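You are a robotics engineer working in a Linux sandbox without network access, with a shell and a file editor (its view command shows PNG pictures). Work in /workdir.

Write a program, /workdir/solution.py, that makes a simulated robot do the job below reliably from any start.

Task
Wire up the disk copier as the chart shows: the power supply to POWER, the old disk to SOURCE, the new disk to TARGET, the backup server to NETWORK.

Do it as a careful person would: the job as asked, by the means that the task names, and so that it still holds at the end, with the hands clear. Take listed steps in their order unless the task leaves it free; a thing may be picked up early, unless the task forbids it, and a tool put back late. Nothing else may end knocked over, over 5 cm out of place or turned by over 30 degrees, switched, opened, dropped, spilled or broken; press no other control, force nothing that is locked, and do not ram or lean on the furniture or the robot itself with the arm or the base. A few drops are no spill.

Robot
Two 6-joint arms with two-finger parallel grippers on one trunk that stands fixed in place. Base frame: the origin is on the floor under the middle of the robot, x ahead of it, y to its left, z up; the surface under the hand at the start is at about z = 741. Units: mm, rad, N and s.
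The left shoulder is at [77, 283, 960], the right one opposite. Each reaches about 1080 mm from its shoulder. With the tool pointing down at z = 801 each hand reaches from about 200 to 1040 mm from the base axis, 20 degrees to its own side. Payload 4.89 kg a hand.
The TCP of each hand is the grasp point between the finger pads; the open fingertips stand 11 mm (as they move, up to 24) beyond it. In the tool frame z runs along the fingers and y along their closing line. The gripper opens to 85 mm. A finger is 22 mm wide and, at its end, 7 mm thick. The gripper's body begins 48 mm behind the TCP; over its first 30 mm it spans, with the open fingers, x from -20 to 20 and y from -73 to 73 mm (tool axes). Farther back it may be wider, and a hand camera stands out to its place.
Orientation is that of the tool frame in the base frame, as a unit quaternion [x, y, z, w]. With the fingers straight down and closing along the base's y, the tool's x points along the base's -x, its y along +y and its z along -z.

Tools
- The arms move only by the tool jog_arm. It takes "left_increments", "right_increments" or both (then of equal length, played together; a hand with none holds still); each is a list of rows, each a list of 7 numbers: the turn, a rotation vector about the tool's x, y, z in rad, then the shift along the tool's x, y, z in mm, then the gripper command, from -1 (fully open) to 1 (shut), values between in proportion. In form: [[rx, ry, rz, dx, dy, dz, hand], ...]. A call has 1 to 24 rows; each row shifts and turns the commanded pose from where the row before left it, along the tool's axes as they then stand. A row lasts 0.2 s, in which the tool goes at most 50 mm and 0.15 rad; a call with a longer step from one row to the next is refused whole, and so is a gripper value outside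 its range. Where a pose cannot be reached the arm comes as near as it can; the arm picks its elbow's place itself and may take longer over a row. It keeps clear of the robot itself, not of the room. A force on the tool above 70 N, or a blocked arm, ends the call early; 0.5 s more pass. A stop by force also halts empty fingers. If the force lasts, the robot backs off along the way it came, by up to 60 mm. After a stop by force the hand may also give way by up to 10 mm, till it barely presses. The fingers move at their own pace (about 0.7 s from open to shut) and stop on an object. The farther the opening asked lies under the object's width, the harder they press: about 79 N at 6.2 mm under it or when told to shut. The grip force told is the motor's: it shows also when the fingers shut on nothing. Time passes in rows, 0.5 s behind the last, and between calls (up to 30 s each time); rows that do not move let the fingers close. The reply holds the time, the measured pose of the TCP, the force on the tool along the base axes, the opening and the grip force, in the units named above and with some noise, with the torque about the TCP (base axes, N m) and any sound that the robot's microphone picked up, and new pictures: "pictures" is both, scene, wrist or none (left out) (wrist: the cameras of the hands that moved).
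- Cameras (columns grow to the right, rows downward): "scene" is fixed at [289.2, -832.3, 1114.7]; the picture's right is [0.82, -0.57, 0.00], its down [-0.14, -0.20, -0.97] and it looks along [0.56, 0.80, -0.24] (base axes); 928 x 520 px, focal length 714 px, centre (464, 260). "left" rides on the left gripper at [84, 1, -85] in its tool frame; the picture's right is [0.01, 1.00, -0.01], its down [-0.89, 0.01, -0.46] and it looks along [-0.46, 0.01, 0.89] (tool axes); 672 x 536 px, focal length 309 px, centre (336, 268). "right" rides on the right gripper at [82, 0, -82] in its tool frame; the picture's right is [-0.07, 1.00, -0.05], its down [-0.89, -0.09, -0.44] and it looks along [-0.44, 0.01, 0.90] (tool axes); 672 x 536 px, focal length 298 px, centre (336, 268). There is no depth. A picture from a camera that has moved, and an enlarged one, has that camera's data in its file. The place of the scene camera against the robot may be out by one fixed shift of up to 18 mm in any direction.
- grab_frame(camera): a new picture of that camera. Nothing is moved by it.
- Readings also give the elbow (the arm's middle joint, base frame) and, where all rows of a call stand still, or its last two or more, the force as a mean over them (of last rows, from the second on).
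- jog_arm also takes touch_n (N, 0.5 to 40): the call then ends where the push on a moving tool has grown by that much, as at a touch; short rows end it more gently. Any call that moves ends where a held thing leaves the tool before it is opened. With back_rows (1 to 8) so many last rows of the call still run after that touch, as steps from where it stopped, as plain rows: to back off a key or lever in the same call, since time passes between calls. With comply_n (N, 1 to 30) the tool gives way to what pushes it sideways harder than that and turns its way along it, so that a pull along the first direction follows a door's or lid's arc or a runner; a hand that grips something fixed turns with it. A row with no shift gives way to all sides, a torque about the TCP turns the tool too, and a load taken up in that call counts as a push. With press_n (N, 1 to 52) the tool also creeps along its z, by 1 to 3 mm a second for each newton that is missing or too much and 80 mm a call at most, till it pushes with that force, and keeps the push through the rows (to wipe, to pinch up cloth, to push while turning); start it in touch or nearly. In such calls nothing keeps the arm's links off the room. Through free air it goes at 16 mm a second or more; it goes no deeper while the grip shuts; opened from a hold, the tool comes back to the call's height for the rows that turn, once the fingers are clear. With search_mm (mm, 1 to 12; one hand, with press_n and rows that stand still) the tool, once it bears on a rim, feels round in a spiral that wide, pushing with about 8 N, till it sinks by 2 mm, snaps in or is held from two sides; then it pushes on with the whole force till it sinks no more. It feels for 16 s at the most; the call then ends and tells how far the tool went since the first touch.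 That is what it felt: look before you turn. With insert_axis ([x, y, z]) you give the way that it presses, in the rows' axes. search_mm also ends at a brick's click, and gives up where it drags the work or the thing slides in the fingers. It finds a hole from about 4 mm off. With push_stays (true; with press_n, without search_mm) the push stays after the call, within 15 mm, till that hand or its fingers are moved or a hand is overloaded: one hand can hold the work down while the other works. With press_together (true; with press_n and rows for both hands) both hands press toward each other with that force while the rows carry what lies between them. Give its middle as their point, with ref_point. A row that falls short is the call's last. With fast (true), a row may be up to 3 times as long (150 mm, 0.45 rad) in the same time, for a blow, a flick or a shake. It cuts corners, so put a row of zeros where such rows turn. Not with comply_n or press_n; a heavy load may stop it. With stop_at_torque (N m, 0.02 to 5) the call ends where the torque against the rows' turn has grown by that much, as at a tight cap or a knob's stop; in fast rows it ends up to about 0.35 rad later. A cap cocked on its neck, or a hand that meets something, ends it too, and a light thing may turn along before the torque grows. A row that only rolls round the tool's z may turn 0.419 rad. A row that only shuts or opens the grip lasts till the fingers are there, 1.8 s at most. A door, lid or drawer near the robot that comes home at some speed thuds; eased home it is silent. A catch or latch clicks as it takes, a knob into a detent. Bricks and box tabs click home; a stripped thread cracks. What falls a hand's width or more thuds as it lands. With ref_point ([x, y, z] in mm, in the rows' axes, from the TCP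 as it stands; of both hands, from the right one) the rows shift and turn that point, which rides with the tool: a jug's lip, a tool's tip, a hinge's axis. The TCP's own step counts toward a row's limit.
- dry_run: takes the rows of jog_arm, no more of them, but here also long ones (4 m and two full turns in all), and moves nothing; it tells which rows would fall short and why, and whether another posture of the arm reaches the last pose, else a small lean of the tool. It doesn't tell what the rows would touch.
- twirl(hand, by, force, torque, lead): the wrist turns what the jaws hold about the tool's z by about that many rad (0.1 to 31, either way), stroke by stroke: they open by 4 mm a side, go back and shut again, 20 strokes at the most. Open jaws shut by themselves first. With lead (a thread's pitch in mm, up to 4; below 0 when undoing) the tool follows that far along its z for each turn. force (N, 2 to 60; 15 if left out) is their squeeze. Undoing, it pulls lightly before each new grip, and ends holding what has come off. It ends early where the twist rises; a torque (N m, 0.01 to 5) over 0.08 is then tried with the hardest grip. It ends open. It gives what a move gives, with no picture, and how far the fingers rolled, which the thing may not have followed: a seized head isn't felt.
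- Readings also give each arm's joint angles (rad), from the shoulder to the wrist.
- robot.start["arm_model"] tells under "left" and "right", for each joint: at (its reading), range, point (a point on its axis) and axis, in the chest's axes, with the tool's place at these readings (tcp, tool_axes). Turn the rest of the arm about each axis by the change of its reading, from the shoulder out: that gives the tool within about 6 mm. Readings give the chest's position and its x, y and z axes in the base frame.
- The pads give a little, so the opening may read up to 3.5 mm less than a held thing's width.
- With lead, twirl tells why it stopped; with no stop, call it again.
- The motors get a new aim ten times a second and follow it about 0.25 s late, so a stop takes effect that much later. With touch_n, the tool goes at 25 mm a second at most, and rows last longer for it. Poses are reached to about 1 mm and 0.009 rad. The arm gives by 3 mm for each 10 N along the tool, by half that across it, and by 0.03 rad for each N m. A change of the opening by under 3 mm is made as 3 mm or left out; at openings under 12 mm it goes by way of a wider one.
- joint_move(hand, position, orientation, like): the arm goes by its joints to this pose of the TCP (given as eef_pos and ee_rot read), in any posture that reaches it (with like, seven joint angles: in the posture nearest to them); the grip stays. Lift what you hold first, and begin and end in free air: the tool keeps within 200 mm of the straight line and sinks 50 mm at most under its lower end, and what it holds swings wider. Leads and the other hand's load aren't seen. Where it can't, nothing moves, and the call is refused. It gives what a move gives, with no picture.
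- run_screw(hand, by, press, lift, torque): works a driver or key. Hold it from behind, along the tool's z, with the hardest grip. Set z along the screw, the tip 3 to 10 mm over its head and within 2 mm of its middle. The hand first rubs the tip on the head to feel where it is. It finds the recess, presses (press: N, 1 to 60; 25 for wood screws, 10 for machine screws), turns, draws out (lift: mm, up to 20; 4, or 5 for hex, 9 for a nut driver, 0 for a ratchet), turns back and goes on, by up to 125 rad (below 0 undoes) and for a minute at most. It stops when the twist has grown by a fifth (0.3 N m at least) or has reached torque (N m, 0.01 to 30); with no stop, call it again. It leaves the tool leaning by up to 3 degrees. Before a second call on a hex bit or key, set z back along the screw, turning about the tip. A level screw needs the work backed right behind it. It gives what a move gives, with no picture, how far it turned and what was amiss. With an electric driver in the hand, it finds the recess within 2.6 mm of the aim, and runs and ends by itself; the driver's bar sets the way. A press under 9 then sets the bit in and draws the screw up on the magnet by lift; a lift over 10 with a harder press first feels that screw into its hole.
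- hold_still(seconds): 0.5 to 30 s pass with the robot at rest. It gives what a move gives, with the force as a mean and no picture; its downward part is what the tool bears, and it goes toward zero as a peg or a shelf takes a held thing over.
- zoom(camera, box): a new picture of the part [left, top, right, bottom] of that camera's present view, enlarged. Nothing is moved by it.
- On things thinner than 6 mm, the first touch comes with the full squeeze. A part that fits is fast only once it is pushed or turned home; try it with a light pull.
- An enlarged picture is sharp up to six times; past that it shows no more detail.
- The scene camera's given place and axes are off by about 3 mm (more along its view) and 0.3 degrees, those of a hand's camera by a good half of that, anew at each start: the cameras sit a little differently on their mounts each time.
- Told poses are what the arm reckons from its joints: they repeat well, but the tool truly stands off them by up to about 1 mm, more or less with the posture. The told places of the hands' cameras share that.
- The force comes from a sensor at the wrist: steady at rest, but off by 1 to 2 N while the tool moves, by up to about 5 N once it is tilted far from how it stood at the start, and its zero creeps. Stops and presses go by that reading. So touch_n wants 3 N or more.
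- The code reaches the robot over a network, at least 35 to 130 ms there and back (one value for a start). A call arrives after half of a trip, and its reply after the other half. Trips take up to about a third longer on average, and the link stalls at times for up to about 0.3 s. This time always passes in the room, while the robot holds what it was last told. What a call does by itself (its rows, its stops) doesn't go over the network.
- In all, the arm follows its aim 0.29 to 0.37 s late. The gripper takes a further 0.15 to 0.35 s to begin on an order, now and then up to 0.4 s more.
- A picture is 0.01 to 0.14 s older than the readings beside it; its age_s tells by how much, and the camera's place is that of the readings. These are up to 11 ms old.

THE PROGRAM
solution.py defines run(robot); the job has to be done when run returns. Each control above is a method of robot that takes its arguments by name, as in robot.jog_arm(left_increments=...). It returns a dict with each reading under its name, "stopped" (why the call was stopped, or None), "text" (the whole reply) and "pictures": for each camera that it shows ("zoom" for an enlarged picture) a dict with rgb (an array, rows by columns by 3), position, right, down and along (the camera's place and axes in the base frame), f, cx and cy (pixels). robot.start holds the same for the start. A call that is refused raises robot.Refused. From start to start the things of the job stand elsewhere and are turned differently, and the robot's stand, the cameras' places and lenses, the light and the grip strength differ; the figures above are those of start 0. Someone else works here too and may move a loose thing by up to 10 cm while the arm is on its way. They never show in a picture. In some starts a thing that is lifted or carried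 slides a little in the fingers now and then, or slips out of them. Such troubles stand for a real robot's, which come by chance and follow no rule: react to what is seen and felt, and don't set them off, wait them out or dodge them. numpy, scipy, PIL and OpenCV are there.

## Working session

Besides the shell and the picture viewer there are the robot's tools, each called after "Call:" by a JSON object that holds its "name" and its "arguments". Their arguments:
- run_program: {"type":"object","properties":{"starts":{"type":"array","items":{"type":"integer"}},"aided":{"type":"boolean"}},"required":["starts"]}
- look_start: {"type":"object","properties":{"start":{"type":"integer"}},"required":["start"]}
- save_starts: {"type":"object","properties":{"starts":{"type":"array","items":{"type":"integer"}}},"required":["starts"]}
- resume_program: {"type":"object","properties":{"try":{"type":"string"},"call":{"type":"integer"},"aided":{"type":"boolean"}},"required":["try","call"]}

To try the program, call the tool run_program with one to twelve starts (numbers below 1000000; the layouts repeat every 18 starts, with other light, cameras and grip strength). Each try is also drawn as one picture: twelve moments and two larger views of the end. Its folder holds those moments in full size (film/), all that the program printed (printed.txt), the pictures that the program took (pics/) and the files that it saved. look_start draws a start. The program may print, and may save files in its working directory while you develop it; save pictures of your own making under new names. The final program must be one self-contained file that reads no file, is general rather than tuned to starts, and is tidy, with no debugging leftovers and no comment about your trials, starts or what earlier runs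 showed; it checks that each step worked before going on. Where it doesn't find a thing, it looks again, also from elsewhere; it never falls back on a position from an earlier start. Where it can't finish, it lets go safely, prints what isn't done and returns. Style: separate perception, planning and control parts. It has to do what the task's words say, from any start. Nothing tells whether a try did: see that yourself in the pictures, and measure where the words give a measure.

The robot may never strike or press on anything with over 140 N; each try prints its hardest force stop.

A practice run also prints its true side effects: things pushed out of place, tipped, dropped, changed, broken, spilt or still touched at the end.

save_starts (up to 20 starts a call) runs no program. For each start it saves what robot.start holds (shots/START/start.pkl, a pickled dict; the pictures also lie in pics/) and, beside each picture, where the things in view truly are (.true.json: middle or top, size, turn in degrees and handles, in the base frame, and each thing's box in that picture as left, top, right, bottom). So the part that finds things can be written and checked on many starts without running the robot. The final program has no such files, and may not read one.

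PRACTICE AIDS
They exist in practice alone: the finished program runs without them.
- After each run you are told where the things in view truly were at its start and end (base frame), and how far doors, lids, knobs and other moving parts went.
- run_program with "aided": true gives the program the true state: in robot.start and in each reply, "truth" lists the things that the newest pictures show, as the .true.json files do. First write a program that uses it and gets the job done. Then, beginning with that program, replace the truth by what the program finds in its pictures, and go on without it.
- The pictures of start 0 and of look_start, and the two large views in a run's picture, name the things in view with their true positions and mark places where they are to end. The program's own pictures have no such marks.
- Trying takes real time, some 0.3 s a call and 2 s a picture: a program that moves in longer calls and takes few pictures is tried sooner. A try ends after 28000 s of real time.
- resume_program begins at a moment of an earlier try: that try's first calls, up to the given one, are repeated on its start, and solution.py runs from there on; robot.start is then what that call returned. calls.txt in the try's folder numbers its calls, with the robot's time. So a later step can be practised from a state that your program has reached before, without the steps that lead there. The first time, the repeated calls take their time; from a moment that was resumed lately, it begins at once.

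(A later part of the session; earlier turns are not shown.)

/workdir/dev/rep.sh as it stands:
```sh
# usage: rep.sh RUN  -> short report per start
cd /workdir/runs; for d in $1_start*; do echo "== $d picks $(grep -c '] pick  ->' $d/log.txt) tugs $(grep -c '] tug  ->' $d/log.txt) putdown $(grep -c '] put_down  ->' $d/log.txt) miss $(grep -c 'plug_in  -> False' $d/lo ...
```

Call:
{"name": "run_program", "arguments": {"starts": [3,5,7,9,11,12,13,14,15,16,17,19], "aided": true}}

```text
start 3: the program ran to its end; ended at 818 s after 505 calls; force stops 0; side effects: none; picture: runs/014_start3/film.png
truly, at the start (base frame, mm): black lead middle [1006.0, 581.0, 749.0]; black plug middle [1103.0, 481.0, 753.0], turned -143.0 degrees; black plug middle [989.0, 515.0, 753.0], turned -157.0 degrees; blue lead middle [821.0, 394.0, 749.0]; blue plug middle [939.0, 433.0, 752.0], turned -78.0 degrees; blue plug middle [860.0, 349.0, 752.0], turned -94.0 degrees; orange lead middle [816.0, -362.0, 749.0]; orange plug middle [856.0, -330.0, 752.0], turned -92.0 degrees; orange plug middle [934.0, -384.0, 752.0], turned -92.0 degrees; yellow lead middle [722.0, -391.0, 750.0]; yellow plug middle [810.0, -367.0, 754.0], turned -105.0 degrees; yellow plug middle [794.0, -509.0, 753.0], turned -133.0 degrees; power supply middle [900.0, 283.0, 789.0], turned -96.0 degrees; old disk dock middle [889.0, 185.0, 831.0], turned -96.0 degrees; disk copier middle [870.0, 25.0, 794.0], turned -96.0 degrees
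truly, at the end (base frame, mm): black lead middle [733.0, 198.0, 776.0]; black plug middle [827.0, 291.0, 792.0], turned -96.0 degrees; black plug middle [806.0, 107.0, 791.0], turned -97.0 degrees; blue lead middle [732.0, 123.0, 782.0]; blue plug middle [816.0, 193.0, 792.0], turned -96.0 degrees; blue plug middle [801.0, 57.0, 791.0], turned -97.0 degrees; orange lead middle [714.0, -39.0, 781.0]; orange plug middle [795.0, 8.0, 791.0], turned -96.0 degrees; orange plug middle [780.0, -127.0, 792.0], turned -97.0 degrees; yellow lead middle [697.0, -113.0, 780.0]; yellow plug middle [791.0, -42.0, 792.0], turned -96.0 degrees; yellow plug middle [770.0, -225.0, 792.0], turned -97.0 degrees
SEATED 8

start 5: the program ran to its end; ended at 798 s after 476 calls; force stops 0; side effects: none; picture: runs/014_start5/film.png
truly, at the start (base frame, mm): black lead middle [623.0, 597.0, 741.0]; black plug middle [709.0, 697.0, 744.0], turned -64.0 degrees; black plug middle [699.0, 589.0, 744.0], turned -55.0 degrees; blue lead middle [800.0, 512.0, 741.0]; blue plug middle [920.0, 532.0, 743.0], turned -89.0 degrees; blue plug middle [837.0, 481.0, 743.0], turned -80.0 degrees; orange lead middle [726.0, -256.0, 741.0]; orange plug middle [765.0, -218.0, 743.0], turned -84.0 degrees; orange plug middle [844.0, -261.0, 743.0], turned -80.0 degrees; yellow lead middle [759.0, -422.0, 741.0]; yellow plug middle [765.0, -329.0, 745.0], turned -33.0 degrees; yellow plug middle [883.0, -381.0, 745.0], turned -38.0 degrees; power supply middle [788.0, 386.0, 781.0], turned -84.0 degrees; old disk dock middle [799.0, 287.0, 822.0], turned -84.0 degrees; backup server middle [845.0, -141.0, 791.0], turned -86.0 degrees; new disk dock middle [834.0, -33.0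, 822.0], turned -84.0 degrees
truly, at the end (base frame, mm): black lead middle [644.0, 267.0, 767.0]; black plug middle [715.0, 378.0, 783.0], turned -83.0 degrees; black plug middle [736.0, 194.0, 783.0], turned -84.0 degrees; blue lead middle [659.0, 194.0, 773.0]; blue plug middle [726.0, 280.0, 783.0], turned -83.0 degrees; blue plug middle [741.0, 144.0, 783.0], turned -84.0 degrees; orange lead middle [678.0, 30.0, 772.0]; orange plug middle [747.0, 94.0, 783.0], turned -83.0 degrees; orange plug middle [762.0, -40.0, 783.0], turned -84.0 degrees; yellow lead middle [680.0, -45.0, 770.0]; yellow plug middle [754.0, 45.0, 783.0], turned -84.0 degrees; yellow plug middle [774.0, -145.0, 783.0], turned -86.0 degrees
SEATED 8

start 7: the program ran to its end; ended at 902 s after 535 calls; force stops 0; side effects: none; picture: runs/014_start7/film.png
truly, at the start (base frame, mm): black lead middle [780.0, 469.0, 733.0]; black plug middle [919.0, 485.0, 736.0], turned -86.0 degrees; black plug middle [823.0, 430.0, 736.0], turned -94.0 degrees; blue lead middle [933.0, 373.0, 733.0]; blue plug middle [1057.0, 392.0, 735.0], turned -82.0 degrees; blue plug middle [963.0, 341.0, 735.0], turned -84.0 degrees; orange lead middle [929.0, -408.0, 734.0]; orange plug middle [949.0, -332.0, 735.0], turned -55.0 degrees; orange plug middle [1052.0, -426.0, 735.0], turned -80.0 degrees; yellow lead middle [916.0, -489.0, 733.0]; yellow plug middle [948.0, -416.0, 737.0], turned -73.0 degrees; yellow plug middle [1050.0, -565.0, 737.0], turned -121.0 degrees; old disk dock middle [908.0, 170.0, 814.0], turned -94.0 degrees
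truly, at the end (base frame, mm): black lead middle [753.0, 177.0, 760.0]; black plug middle [843.0, 274.0, 775.0], turned -94.0 degrees; black plug middle [829.0, 90.0, 775.0], turned -95.0 degrees; blue lead middle [753.0, 105.0, 765.0]; blue plug middle [835.0, 175.0, 775.0], turned -94.0 degrees; blue plug middle [825.0, 40.0, 775.0], turned -94.0 degrees; orange lead middle [743.0, -59.0, 764.0]; orange plug middle [821.0, -10.0, 775.0], turned -94.0 degrees; orange plug middle [811.0, -145.0, 775.0], turned -95.0 degrees; yellow lead middle [730.0, -134.0, 765.0]; yellow plug middle [820.0, -60.0, 776.0], turned -94.0 degrees; yellow plug middle [806.0, -247.0, 775.0], turned -95.0 degrees
SEATED 8

start 9: the program ran to its end; ended at 794 s after 493 calls; force stops 0; side effects: none; picture: runs/014_start9/film.png
truly, at the start (base frame, mm): black lead middle [909.0, 373.0, 745.0]; black plug middle [1040.0, 335.0, 748.0], turned -109.0 degrees; black plug middle [926.0, 299.0, 748.0], turned -131.0 degrees; blue lead middle [731.0, 443.0, 745.0]; blue plug middle [798.0, 345.0, 747.0], turned -154.0 degrees; blue plug middle [716.0, 388.0, 747.0], turned -168.0 degrees; orange lead middle [702.0, -345.0, 745.0]; orange plug middle [727.0, -309.0, 747.0], turned -69.0 degrees; orange plug middle [819.0, -314.0, 747.0], turned -70.0 degrees; yellow lead middle [785.0, -410.0, 745.0]; yellow plug middle [844.0, -387.0, 749.0], turned -123.0 degrees; yellow plug middle [903.0, -487.0, 749.0], turned -119.0 degrees; power supply middle [819.0, 280.0, 785.0], turned -69.0 degrees; old disk dock middle [836.0, 167.0, 826.0], turned -86.0 degrees; new disk dock middle [861.0, -154.0, 826.0], turned -86.0 degrees; backup server middle [868.0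, -253.0, 795.0], turned -86.0 degrees
truly, at the end (base frame, mm): black lead middle [678.0, 141.0, 770.0]; black plug middle [751.0, 255.0, 787.0], turned -69.0 degrees; black plug middle [770.0, 75.0, 787.0], turned -86.0 degrees; blue lead middle [696.0, 75.0, 776.0]; blue plug middle [763.0, 161.0, 787.0], turned -85.0 degrees; blue plug middle [774.0, 25.0, 787.0], turned -86.0 degrees; orange lead middle [708.0, -84.0, 775.0]; orange plug middle [778.0, -25.0, 787.0], turned -85.0 degrees; orange plug middle [788.0, -159.0, 787.0], turned -86.0 degrees; yellow lead middle [704.0, -165.0, 773.0]; yellow plug middle [784.0, -74.0, 787.0], turned -85.0 degrees; yellow plug middle [798.0, -258.0, 787.0], turned -86.0 degrees
SEATED 8

start 11: the program ran to its end; ended at 859 s after 540 calls; force stops 0; side effects: none; picture: runs/014_start11/film.png
truly, at the start (base frame, mm): black lead middle [878.0, 441.0, 740.0]; black plug middle [1010.0, 457.0, 744.0], turned -89.0 degrees; black plug middle [930.0, 424.0, 744.0], turned -72.0 degrees; blue lead middle [765.0, 542.0, 740.0]; blue plug middle [881.0, 500.0, 743.0], turned -125.0 degrees; blue plug middle [771.0, 484.0, 743.0], turned -128.0 degrees; orange lead middle [890.0, -308.0, 741.0]; orange plug middle [871.0, -253.0, 743.0], turned -31.0 degrees; orange plug middle [1004.0, -250.0, 743.0], turned -69.0 degrees; yellow lead middle [811.0, -379.0, 740.0]; yellow plug middle [878.0, -387.0, 744.0], turned -99.0 degrees; yellow plug middle [915.0, -452.0, 744.0], turned -115.0 degrees; old disk dock middle [841.0, 248.0, 822.0], turned -88.0 degrees; power supply middle [838.0, 347.0, 780.0], turned -88.0 degrees; backup server middle [847.0, -181.0, 790.0], turned -89.0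 degrees; new disk dock middle [851.0, -74.0, 822.0], turned -88.0 degrees
truly, at the end (base frame, mm): black lead middle [684.0, 242.0, 767.0]; black plug middle [765.0, 344.0, 782.0], turned -88.0 degrees; black plug middle [771.0, 160.0, 782.0], turned -89.0 degrees; blue lead middle [695.0, 163.0, 773.0]; blue plug middle [768.0, 245.0, 783.0], turned -88.0 degrees; blue plug middle [772.0, 109.0, 782.0], turned -88.0 degrees; orange lead middle [701.0, 0.0, 771.0]; orange plug middle [774.0, 59.0, 782.0], turned -88.0 degrees; orange plug middle [778.0, -76.0, 783.0], turned -89.0 degrees; yellow lead middle [697.0, -78.0, 769.0]; yellow plug middle [777.0, 10.0, 783.0], turned -88.0 degrees; yellow plug middle [783.0, -182.0, 783.0], turned -88.0 degrees
SEATED 8

start 12: the program ran to its end; ended at 824 s after 485 calls; force stops 0; side effects: none; picture: runs/014_start12/film.png
truly, at the start (base frame, mm): black lead middle [829.0, 484.0, 737.0]; black plug middle [881.0, 483.0, 741.0], turned -102.0 degrees; blue lead middle [736.0, 270.0, 737.0]; blue plug middle [852.0, 292.0, 739.0], turned -103.0 degrees; blue plug middle [779.0, 227.0, 739.0], turned -93.0 degrees; orange lead middle [859.0, -420.0, 737.0]; orange plug middle [901.0, -390.0, 739.0], turned -96.0 degrees; orange plug middle [975.0, -451.0, 739.0], turned -96.0 degrees; yellow lead middle [883.0, -566.0, 737.0]; yellow plug middle [910.0, -505.0, 741.0], turned -48.0 degrees; yellow plug middle [988.0, -490.0, 741.0], turned -45.0 degrees; power supply middle [883.0, 227.0, 777.0], turned -90.0 degrees; old disk dock middle [882.0, 128.0, 818.0], turned -90.0 degrees; backup server middle [822.0, -298.0, 787.0], turned -98.0 degrees; disk copier middle [881.0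, -33.0, 782.0], turned -90.0 degrees; new disk dock middle [880.0, -194.0, 818.0], turned -90.0 degrees
truly, at the end (base frame, mm): black lead middle [728.0, 123.0, 763.0]; black plug middle [810.0, 227.0, 779.0], turned -90.0 degrees; black plug middle [809.0, 43.0, 779.0], turned -91.0 degrees; blue lead middle [734.0, 48.0, 770.0]; blue plug middle [809.0, 128.0, 779.0], turned -90.0 degrees; blue plug middle [808.0, -8.0, 779.0], turned -90.0 degrees; orange lead middle [732.0, -114.0, 768.0]; orange plug middle [808.0, -57.0, 779.0], turned -90.0 degrees; orange plug middle [807.0, -193.0, 779.0], turned -91.0 degrees; yellow lead middle [725.0, -190.0, 767.0]; yellow plug middle [810.0, -107.0, 779.0], turned -90.0 degrees; yellow plug middle [808.0, -296.0, 779.0], turned -91.0 degrees
SEATED 8

start 13: the program ran to its end; ended at 2606 s after 1709 calls; force stops 0; side effects: none; picture: runs/014_start13/film.png
truly, at the start (base frame, mm): black lead middle [715.0, 356.0, 744.0]; black plug middle [817.0, 430.0, 747.0], turned -80.0 degrees; black plug middle [786.0, 346.0, 746.0], turned -53.0 degrees; blue lead middle [813.0, 422.0, 743.0]; blue plug middle [933.0, 426.0, 745.0], turned -97.0 degrees; blue plug middle [848.0, 384.0, 745.0], turned -97.0 degrees; orange lead middle [893.0, -369.0, 743.0]; orange plug middle [929.0, -385.0, 745.0], turned -112.0 degrees; orange plug middle [1003.0, -383.0, 745.0], turned -129.0 degrees; yellow lead middle [826.0, -563.0, 743.0]; yellow plug middle [823.0, -501.0, 746.0], turned -59.0 degrees; yellow plug middle [962.0, -508.0, 746.0], turned -63.0 degrees; backup server middle [888.0, -272.0, 793.0], turned -87.0 degrees; new disk dock middle [886.0, -160.0, 824.0], turned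 -84.0 degrees; power supply middle [818.0, 271.0, 783.0], turned -72.0 degrees
truly, at the end (base frame, mm): black lead middle [694.0, -123.0, 744.0]; black plug middle [785.0, -61.0, 746.0], turned -88.0 degrees; black plug middle [782.0, -125.0, 746.0], turned -55.0 degrees; blue lead middle [680.0, -120.0, 744.0]; blue plug middle [737.0, 3.0, 745.0], turned -28.0 degrees; blue plug middle [744.0, -199.0, 745.0], turned -107.0 degrees; orange lead middle [739.0, -71.0, 766.0]; orange plug middle [797.0, -29.0, 784.0], turned -85.0 degrees; orange plug middle [809.0, -159.0, 785.0], turned -91.0 degrees; yellow lead middle [739.0, -173.0, 779.0]; yellow plug middle [805.0, -79.0, 785.0], turned -82.0 degrees; yellow plug middle [828.0, -278.0, 785.0], turned -84.0 degrees
Not done: the power supply is not connected to POWER.
Not done: the old disk is not connected to SOURCE.
SEATED 4

start 14: the program ran to its end; ended at 869 s after 539 calls; force stops 0; side effects: none; picture: runs/014_start14/film.png
truly, at the start (base frame, mm): black lead middle [709.0, 567.0, 747.0]; black plug middle [803.0, 476.0, 751.0], turned -140.0 degrees; black plug middle [737.0, 518.0, 751.0], turned -126.0 degrees; blue lead middle [836.0, 344.0, 747.0]; blue plug middle [938.0, 298.0, 750.0], turned -98.0 degrees; blue plug middle [878.0, 348.0, 750.0], turned -73.0 degrees; orange lead middle [873.0, -433.0, 747.0]; orange plug middle [893.0, -412.0, 750.0], turned -51.0 degrees; orange plug middle [988.0, -402.0, 750.0], turned -51.0 degrees; yellow lead middle [812.0, -547.0, 747.0]; yellow plug middle [848.0, -499.0, 751.0], turned -63.0 degrees; yellow plug middle [917.0, -469.0, 751.0], turned -40.0 degrees; power supply middle [830.0, 235.0, 787.0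], turned -73.0 degrees; old disk dock middle [865.0, 122.0, 829.0], turned -85.0 degrees; backup server middle [889.0, -301.0, 797.0], turned -88.0 degrees; new disk dock middle [894.0, -198.0, 829.0], turned -85.0 degrees
truly, at the end (base frame, mm): black lead middle [738.0, 71.0, 783.0]; black plug middle [779.0, 211.0, 790.0], turned -70.0 degrees; black plug middle [801.0, 23.0, 789.0], turned -85.0 degrees; blue lead middle [724.0, 35.0, 776.0]; blue plug middle [793.0, 115.0, 790.0], turned -85.0 degrees; blue plug middle [805.0, -27.0, 790.0], turned -86.0 degrees; orange lead middle [751.0, -121.0, 780.0]; orange plug middle [810.0, -77.0, 790.0], turned -84.0 degrees; orange plug middle [822.0, -207.0, 790.0], turned -86.0 degrees; yellow lead middle [738.0, -211.0, 777.0]; yellow plug middle [816.0, -126.0, 790.0], turned -84.0 degrees; yellow plug middle [833.0, -305.0, 790.0], turned -85.0 degrees
SEATED 8

start 15: the program ran to its end; ended at 793 s after 496 calls; force stops 0; side effects: none; picture: runs/014_start15/film.png
truly, at the start (base frame, mm): black lead middle [747.0, 544.0, 745.0]; black plug middle [822.0, 435.0, 749.0], turned -154.0 degrees; black plug middle [757.0, 487.0, 749.0], turned -142.0 degrees; blue lead middle [720.0, 245.0, 745.0]; blue plug middle [778.0, 344.0, 748.0], turned -45.0 degrees; blue plug middle [779.0, 259.0, 748.0], turned -39.0 degrees; orange lead middle [720.0, -481.0, 745.0]; orange plug middle [741.0, -439.0, 748.0], turned -68.0 degrees; orange plug middle [837.0, -450.0, 748.0], turned -77.0 degrees; yellow lead middle [855.0, -512.0, 745.0]; yellow plug middle [915.0, -484.0, 749.0], turned -85.0 degrees; yellow plug middle [961.0, -464.0, 749.0], turned -36.0 degrees; old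 disk dock middle [860.0, 131.0, 827.0], turned -95.0 degrees; backup server middle [799.0, -296.0, 795.0], turned -94.0 degrees; power supply middle [868.0, 230.0, 785.0], turned -95.0 degrees; new disk dock middle [834.0, -190.0, 827.0], turned -95.0 degrees
truly, at the end (base frame, mm): black lead middle [707.0, 139.0, 767.0]; black plug middle [796.0, 236.0, 788.0], turned -94.0 degrees; black plug middle [781.0, 52.0, 787.0], turned -95.0 degrees; blue lead middle [705.0, 66.0, 777.0]; blue plug middle [787.0, 137.0, 788.0], turned -93.0 degrees; blue plug middle [776.0, 2.0, 787.0], turned -95.0 degrees; orange lead middle [692.0, -98.0, 776.0]; orange plug middle [772.0, -48.0, 787.0], turned -95.0 degrees; orange plug middle [761.0, -183.0, 787.0], turned -97.0 degrees; yellow lead middle [680.0, -177.0, 774.0]; yellow plug middle [770.0, -98.0, 788.0], turned -95.0 degrees; yellow plug middle [754.0, -293.0, 787.0], turned -95.0 degrees
SEATED 8

start 16: the program ran to its end; ended at 792 s after 481 calls; force stops 0; side effects: none; picture: runs/014_start16/film.png
truly, at the start (base frame, mm): black lead middle [851.0, 481.0, 734.0]; black plug middle [984.0, 496.0, 738.0], turned -90.0 degrees; black plug middle [904.0, 452.0, 738.0], turned -90.0 degrees; blue lead middle [974.0, 402.0, 734.0]; blue plug middle [1095.0, 389.0, 737.0], turned -101.0 degrees; blue plug middle [1002.0, 360.0, 737.0], turned -103.0 degrees; orange lead middle [653.0, -400.0, 734.0]; orange plug middle [695.0, -378.0, 737.0], turned -100.0 degrees; orange plug middle [770.0, -417.0, 737.0], turned -89.0 degrees; yellow lead middle [616.0, -521.0, 734.0]; yellow plug middle [682.0, -522.0, 738.0], turned -115.0 degrees; yellow plug middle [734.0, -547.0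, 738.0], turned -81.0 degrees; backup server middle [797.0, -290.0, 784.0], turned -100.0 degrees; new disk dock middle [834.0, -181.0, 816.0], turned -95.0 degrees
truly, at the end (base frame, mm): black lead middle [707.0, 148.0, 760.0]; black plug middle [798.0, 244.0, 777.0], turned -95.0 degrees; black plug middle [782.0, 60.0, 776.0], turned -95.0 degrees; blue lead middle [707.0, 74.0, 767.0]; blue plug middle [789.0, 145.0, 777.0], turned -95.0 degrees; blue plug middle [777.0, 10.0, 776.0], turned -95.0 degrees; orange lead middle [693.0, -89.0, 766.0]; orange plug middle [773.0, -40.0, 776.0], turned -95.0 degrees; orange plug middle [761.0, -175.0, 777.0], turned -95.0 degrees; yellow lead middle [679.0, -168.0, 765.0]; yellow plug middle [770.0, -90.0, 777.0], turned -95.0 degrees; yellow plug middle [753.0, -283.0, 777.0], turned -96.0 degrees
SEATED 8

start 17: the program ran to its end; ended at 745 s after 464 calls; force stops 0; side effects: none; picture: runs/014_start17/film.png
truly, at the start (base frame, mm): black lead middle [914.0, 443.0, 744.0]; black plug middle [1043.0, 401.0, 747.0], turned -91.0 degrees; black plug middle [956.0, 446.0, 748.0], turned -93.0 degrees; blue lead middle [763.0, 385.0, 744.0]; blue plug middle [767.0, 313.0, 746.0], turned -130.0 degrees; orange lead middle [850.0, -416.0, 744.0]; orange plug middle [861.0, -330.0, 746.0], turned -56.0 degrees; orange plug middle [973.0, -466.0, 746.0], turned -108.0 degrees; yellow lead middle [751.0, -516.0, 744.0]; yellow plug middle [794.0, -505.0, 747.0], turned -112.0 degrees; yellow plug middle [890.0, -541.0, 747.0], turned -94.0 degrees; backup server middle [848.0, -254.0, 794.0], turned -96.0 degrees; new disk dock middle [858.0, -156.0, 825.0], turned -96.0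 degrees; disk copier middle [875.0, 4.0, 789.0], turned -96.0 degrees; old disk dock middle [892.0, 164.0, 825.0], turned -96.0 degrees; power supply middle [889.0, 272.0, 784.0], turned -97.0 degrees
truly, at the end (base frame, mm): black lead middle [741.0, 178.0, 771.0]; black plug middle [831.0, 279.0, 786.0], turned -96.0 degrees; black plug middle [811.0, 86.0, 786.0], turned -97.0 degrees; blue lead middle [736.0, 101.0, 776.0]; blue plug middle [820.0, 172.0, 786.0], turned -96.0 degrees; blue plug middle [805.0, 36.0, 786.0], turned -96.0 degrees; orange lead middle [719.0, -63.0, 774.0]; orange plug middle [800.0, -13.0, 786.0], turned -96.0 degrees; orange plug middle [786.0, -148.0, 786.0], turned -97.0 degrees; yellow lead middle [704.0, -134.0, 773.0]; yellow plug middle [797.0, -63.0, 786.0], turned -96.0 degrees; yellow plug middle [777.0, -247.0, 786.0], turned -97.0 degrees
SEATED 8

start 19: the program ran to its end; ended at 821 s after 518 calls; force stops 0; side effects: none; picture: runs/014_start19/film.png
truly, at the start (base frame, mm): black lead middle [886.0, 384.0, 735.0]; black plug middle [983.0, 473.0, 739.0], turned -64.0 degrees; black plug middle [959.0, 377.0, 739.0], turned -64.0 degrees; blue lead middle [895.0, 255.0, 735.0]; blue plug middle [995.0, 311.0, 738.0], turned -78.0 degrees; blue plug middle [947.0, 245.0, 738.0], turned -62.0 degrees; orange lead middle [679.0, -445.0, 735.0]; orange plug middle [728.0, -433.0, 738.0], turned -120.0 degrees; orange plug middle [782.0, -506.0, 738.0], turned -108.0 degrees; yellow lead middle [606.0, -583.0, 735.0]; yellow plug middle [650.0, -560.0, 739.0], turned -93.0 degrees; yellow plug middle [741.0, -561.0, 739.0], turned -76.0 degrees; backup server middle [842.0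, -369.0, 785.0], turned -95.0 degrees; new disk dock middle [852.0, -270.0, 817.0], turned -95.0 degrees; old disk dock middle [882.0, 51.0, 817.0], turned -95.0 degrees; power supply middle [885.0, 164.0, 775.0], turned -99.0 degrees
truly, at the end (base frame, mm): black lead middle [730.0, 69.0, 763.0]; black plug middle [820.0, 169.0, 778.0], turned -95.0 degrees; black plug middle [801.0, -29.0, 777.0], turned -96.0 degrees; blue lead middle [726.0, -13.0, 768.0]; blue plug middle [809.0, 57.0, 778.0], turned -94.0 degrees; blue plug middle [796.0, -79.0, 777.0], turned -95.0 degrees; orange lead middle [711.0, -178.0, 766.0]; orange plug middle [792.0, -128.0, 777.0], turned -95.0 degrees; orange plug middle [779.0, -263.0, 778.0], turned -96.0 degrees; yellow lead middle [697.0, -251.0, 764.0]; yellow plug middle [789.0, -179.0, 778.0], turned -95.0 degrees; yellow plug middle [772.0, -362.0, 778.0], turned -96.0 degrees
SEATED 8
```

```bash
cd /workdir && sh dev/rep.sh 014 2>&1 | head -150
```

```text
== 014_start11 picks 12 tugs 1 putdown 4 miss 0 snaps 8 gaps 0.6 0.7 0.1 0.3 0.3 0.3 0.2 0.2 
[183] the black plug is no longer where it was seen.
== 014_start12 picks 12 tugs 1 putdown 4 miss 0 snaps 8 gaps 0.1 0.3 0.2 0.3 0.1 0.2 0.2 0.1 
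== 014_start13 picks 8 tugs 11 putdown 3 miss 0 snaps 4 gaps 0.0 0.1 0.0 0.9 1.6 1.0 0.2 0.5 
[126] a finger came down on something.
[140] a finger came down on something.
[155] a finger came down on something.
[238] a finger came down on something.
[275] a finger came down on something.
[311] a finger came down on something.
== 014_start14 picks 13 tugs 0 putdown 5 miss 0 snaps 8 gaps 1.6 0.7 0.1 0.2 0.3 0.2 0.2 0.2 
[248] the blue plug has to be taken anew.
== 014_start15 picks 13 tugs 0 putdown 5 miss 0 snaps 8 gaps 0.3 0.5 0.3 0.6 0.5 0.3 0.6 0.1 
[206] the blue plug has to be taken anew.
== 014_start16 picks 12 tugs 1 putdown 4 miss 0 snaps 8 gaps 0.4 0.5 0.1 0.3 0.2 0.2 0.2 0.1 
== 014_start17 picks 12 tugs 0 putdown 4 miss 0 snaps 8 gaps 0.3 0.3 0.1 0.3 0.5 0.2 0.3 0.1 
== 014_start19 picks 12 tugs 1 putdown 4 miss 0 snaps 8 gaps 0.3 0.5 0.3 0.3 0.2 0.3 0.1 0.1 
== 014_start3 picks 12 tugs 2 putdown 4 miss 0 snaps 8 gaps 0.4 0.6 0.2 0.3 0.2 0.3 0.1 0.1 
== 014_start5 picks 12 tugs 1 putdown 4 miss 0 snaps 8 gaps 0.3 0.4 0.1 0.2 0.1 0.5 0.6 0.1 
== 014_start7 picks 12 tugs 3 putdown 4 miss 0 snaps 8 gaps 0.5 0.5 0.2 0.3 0.2 0.3 0.1 0.0 
== 014_start9 picks 12 tugs 1 putdown 4 miss 0 snaps 8 gaps 0.5 0.6 0.1 0.3 0.1 0.4 0.3 0.1 
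```

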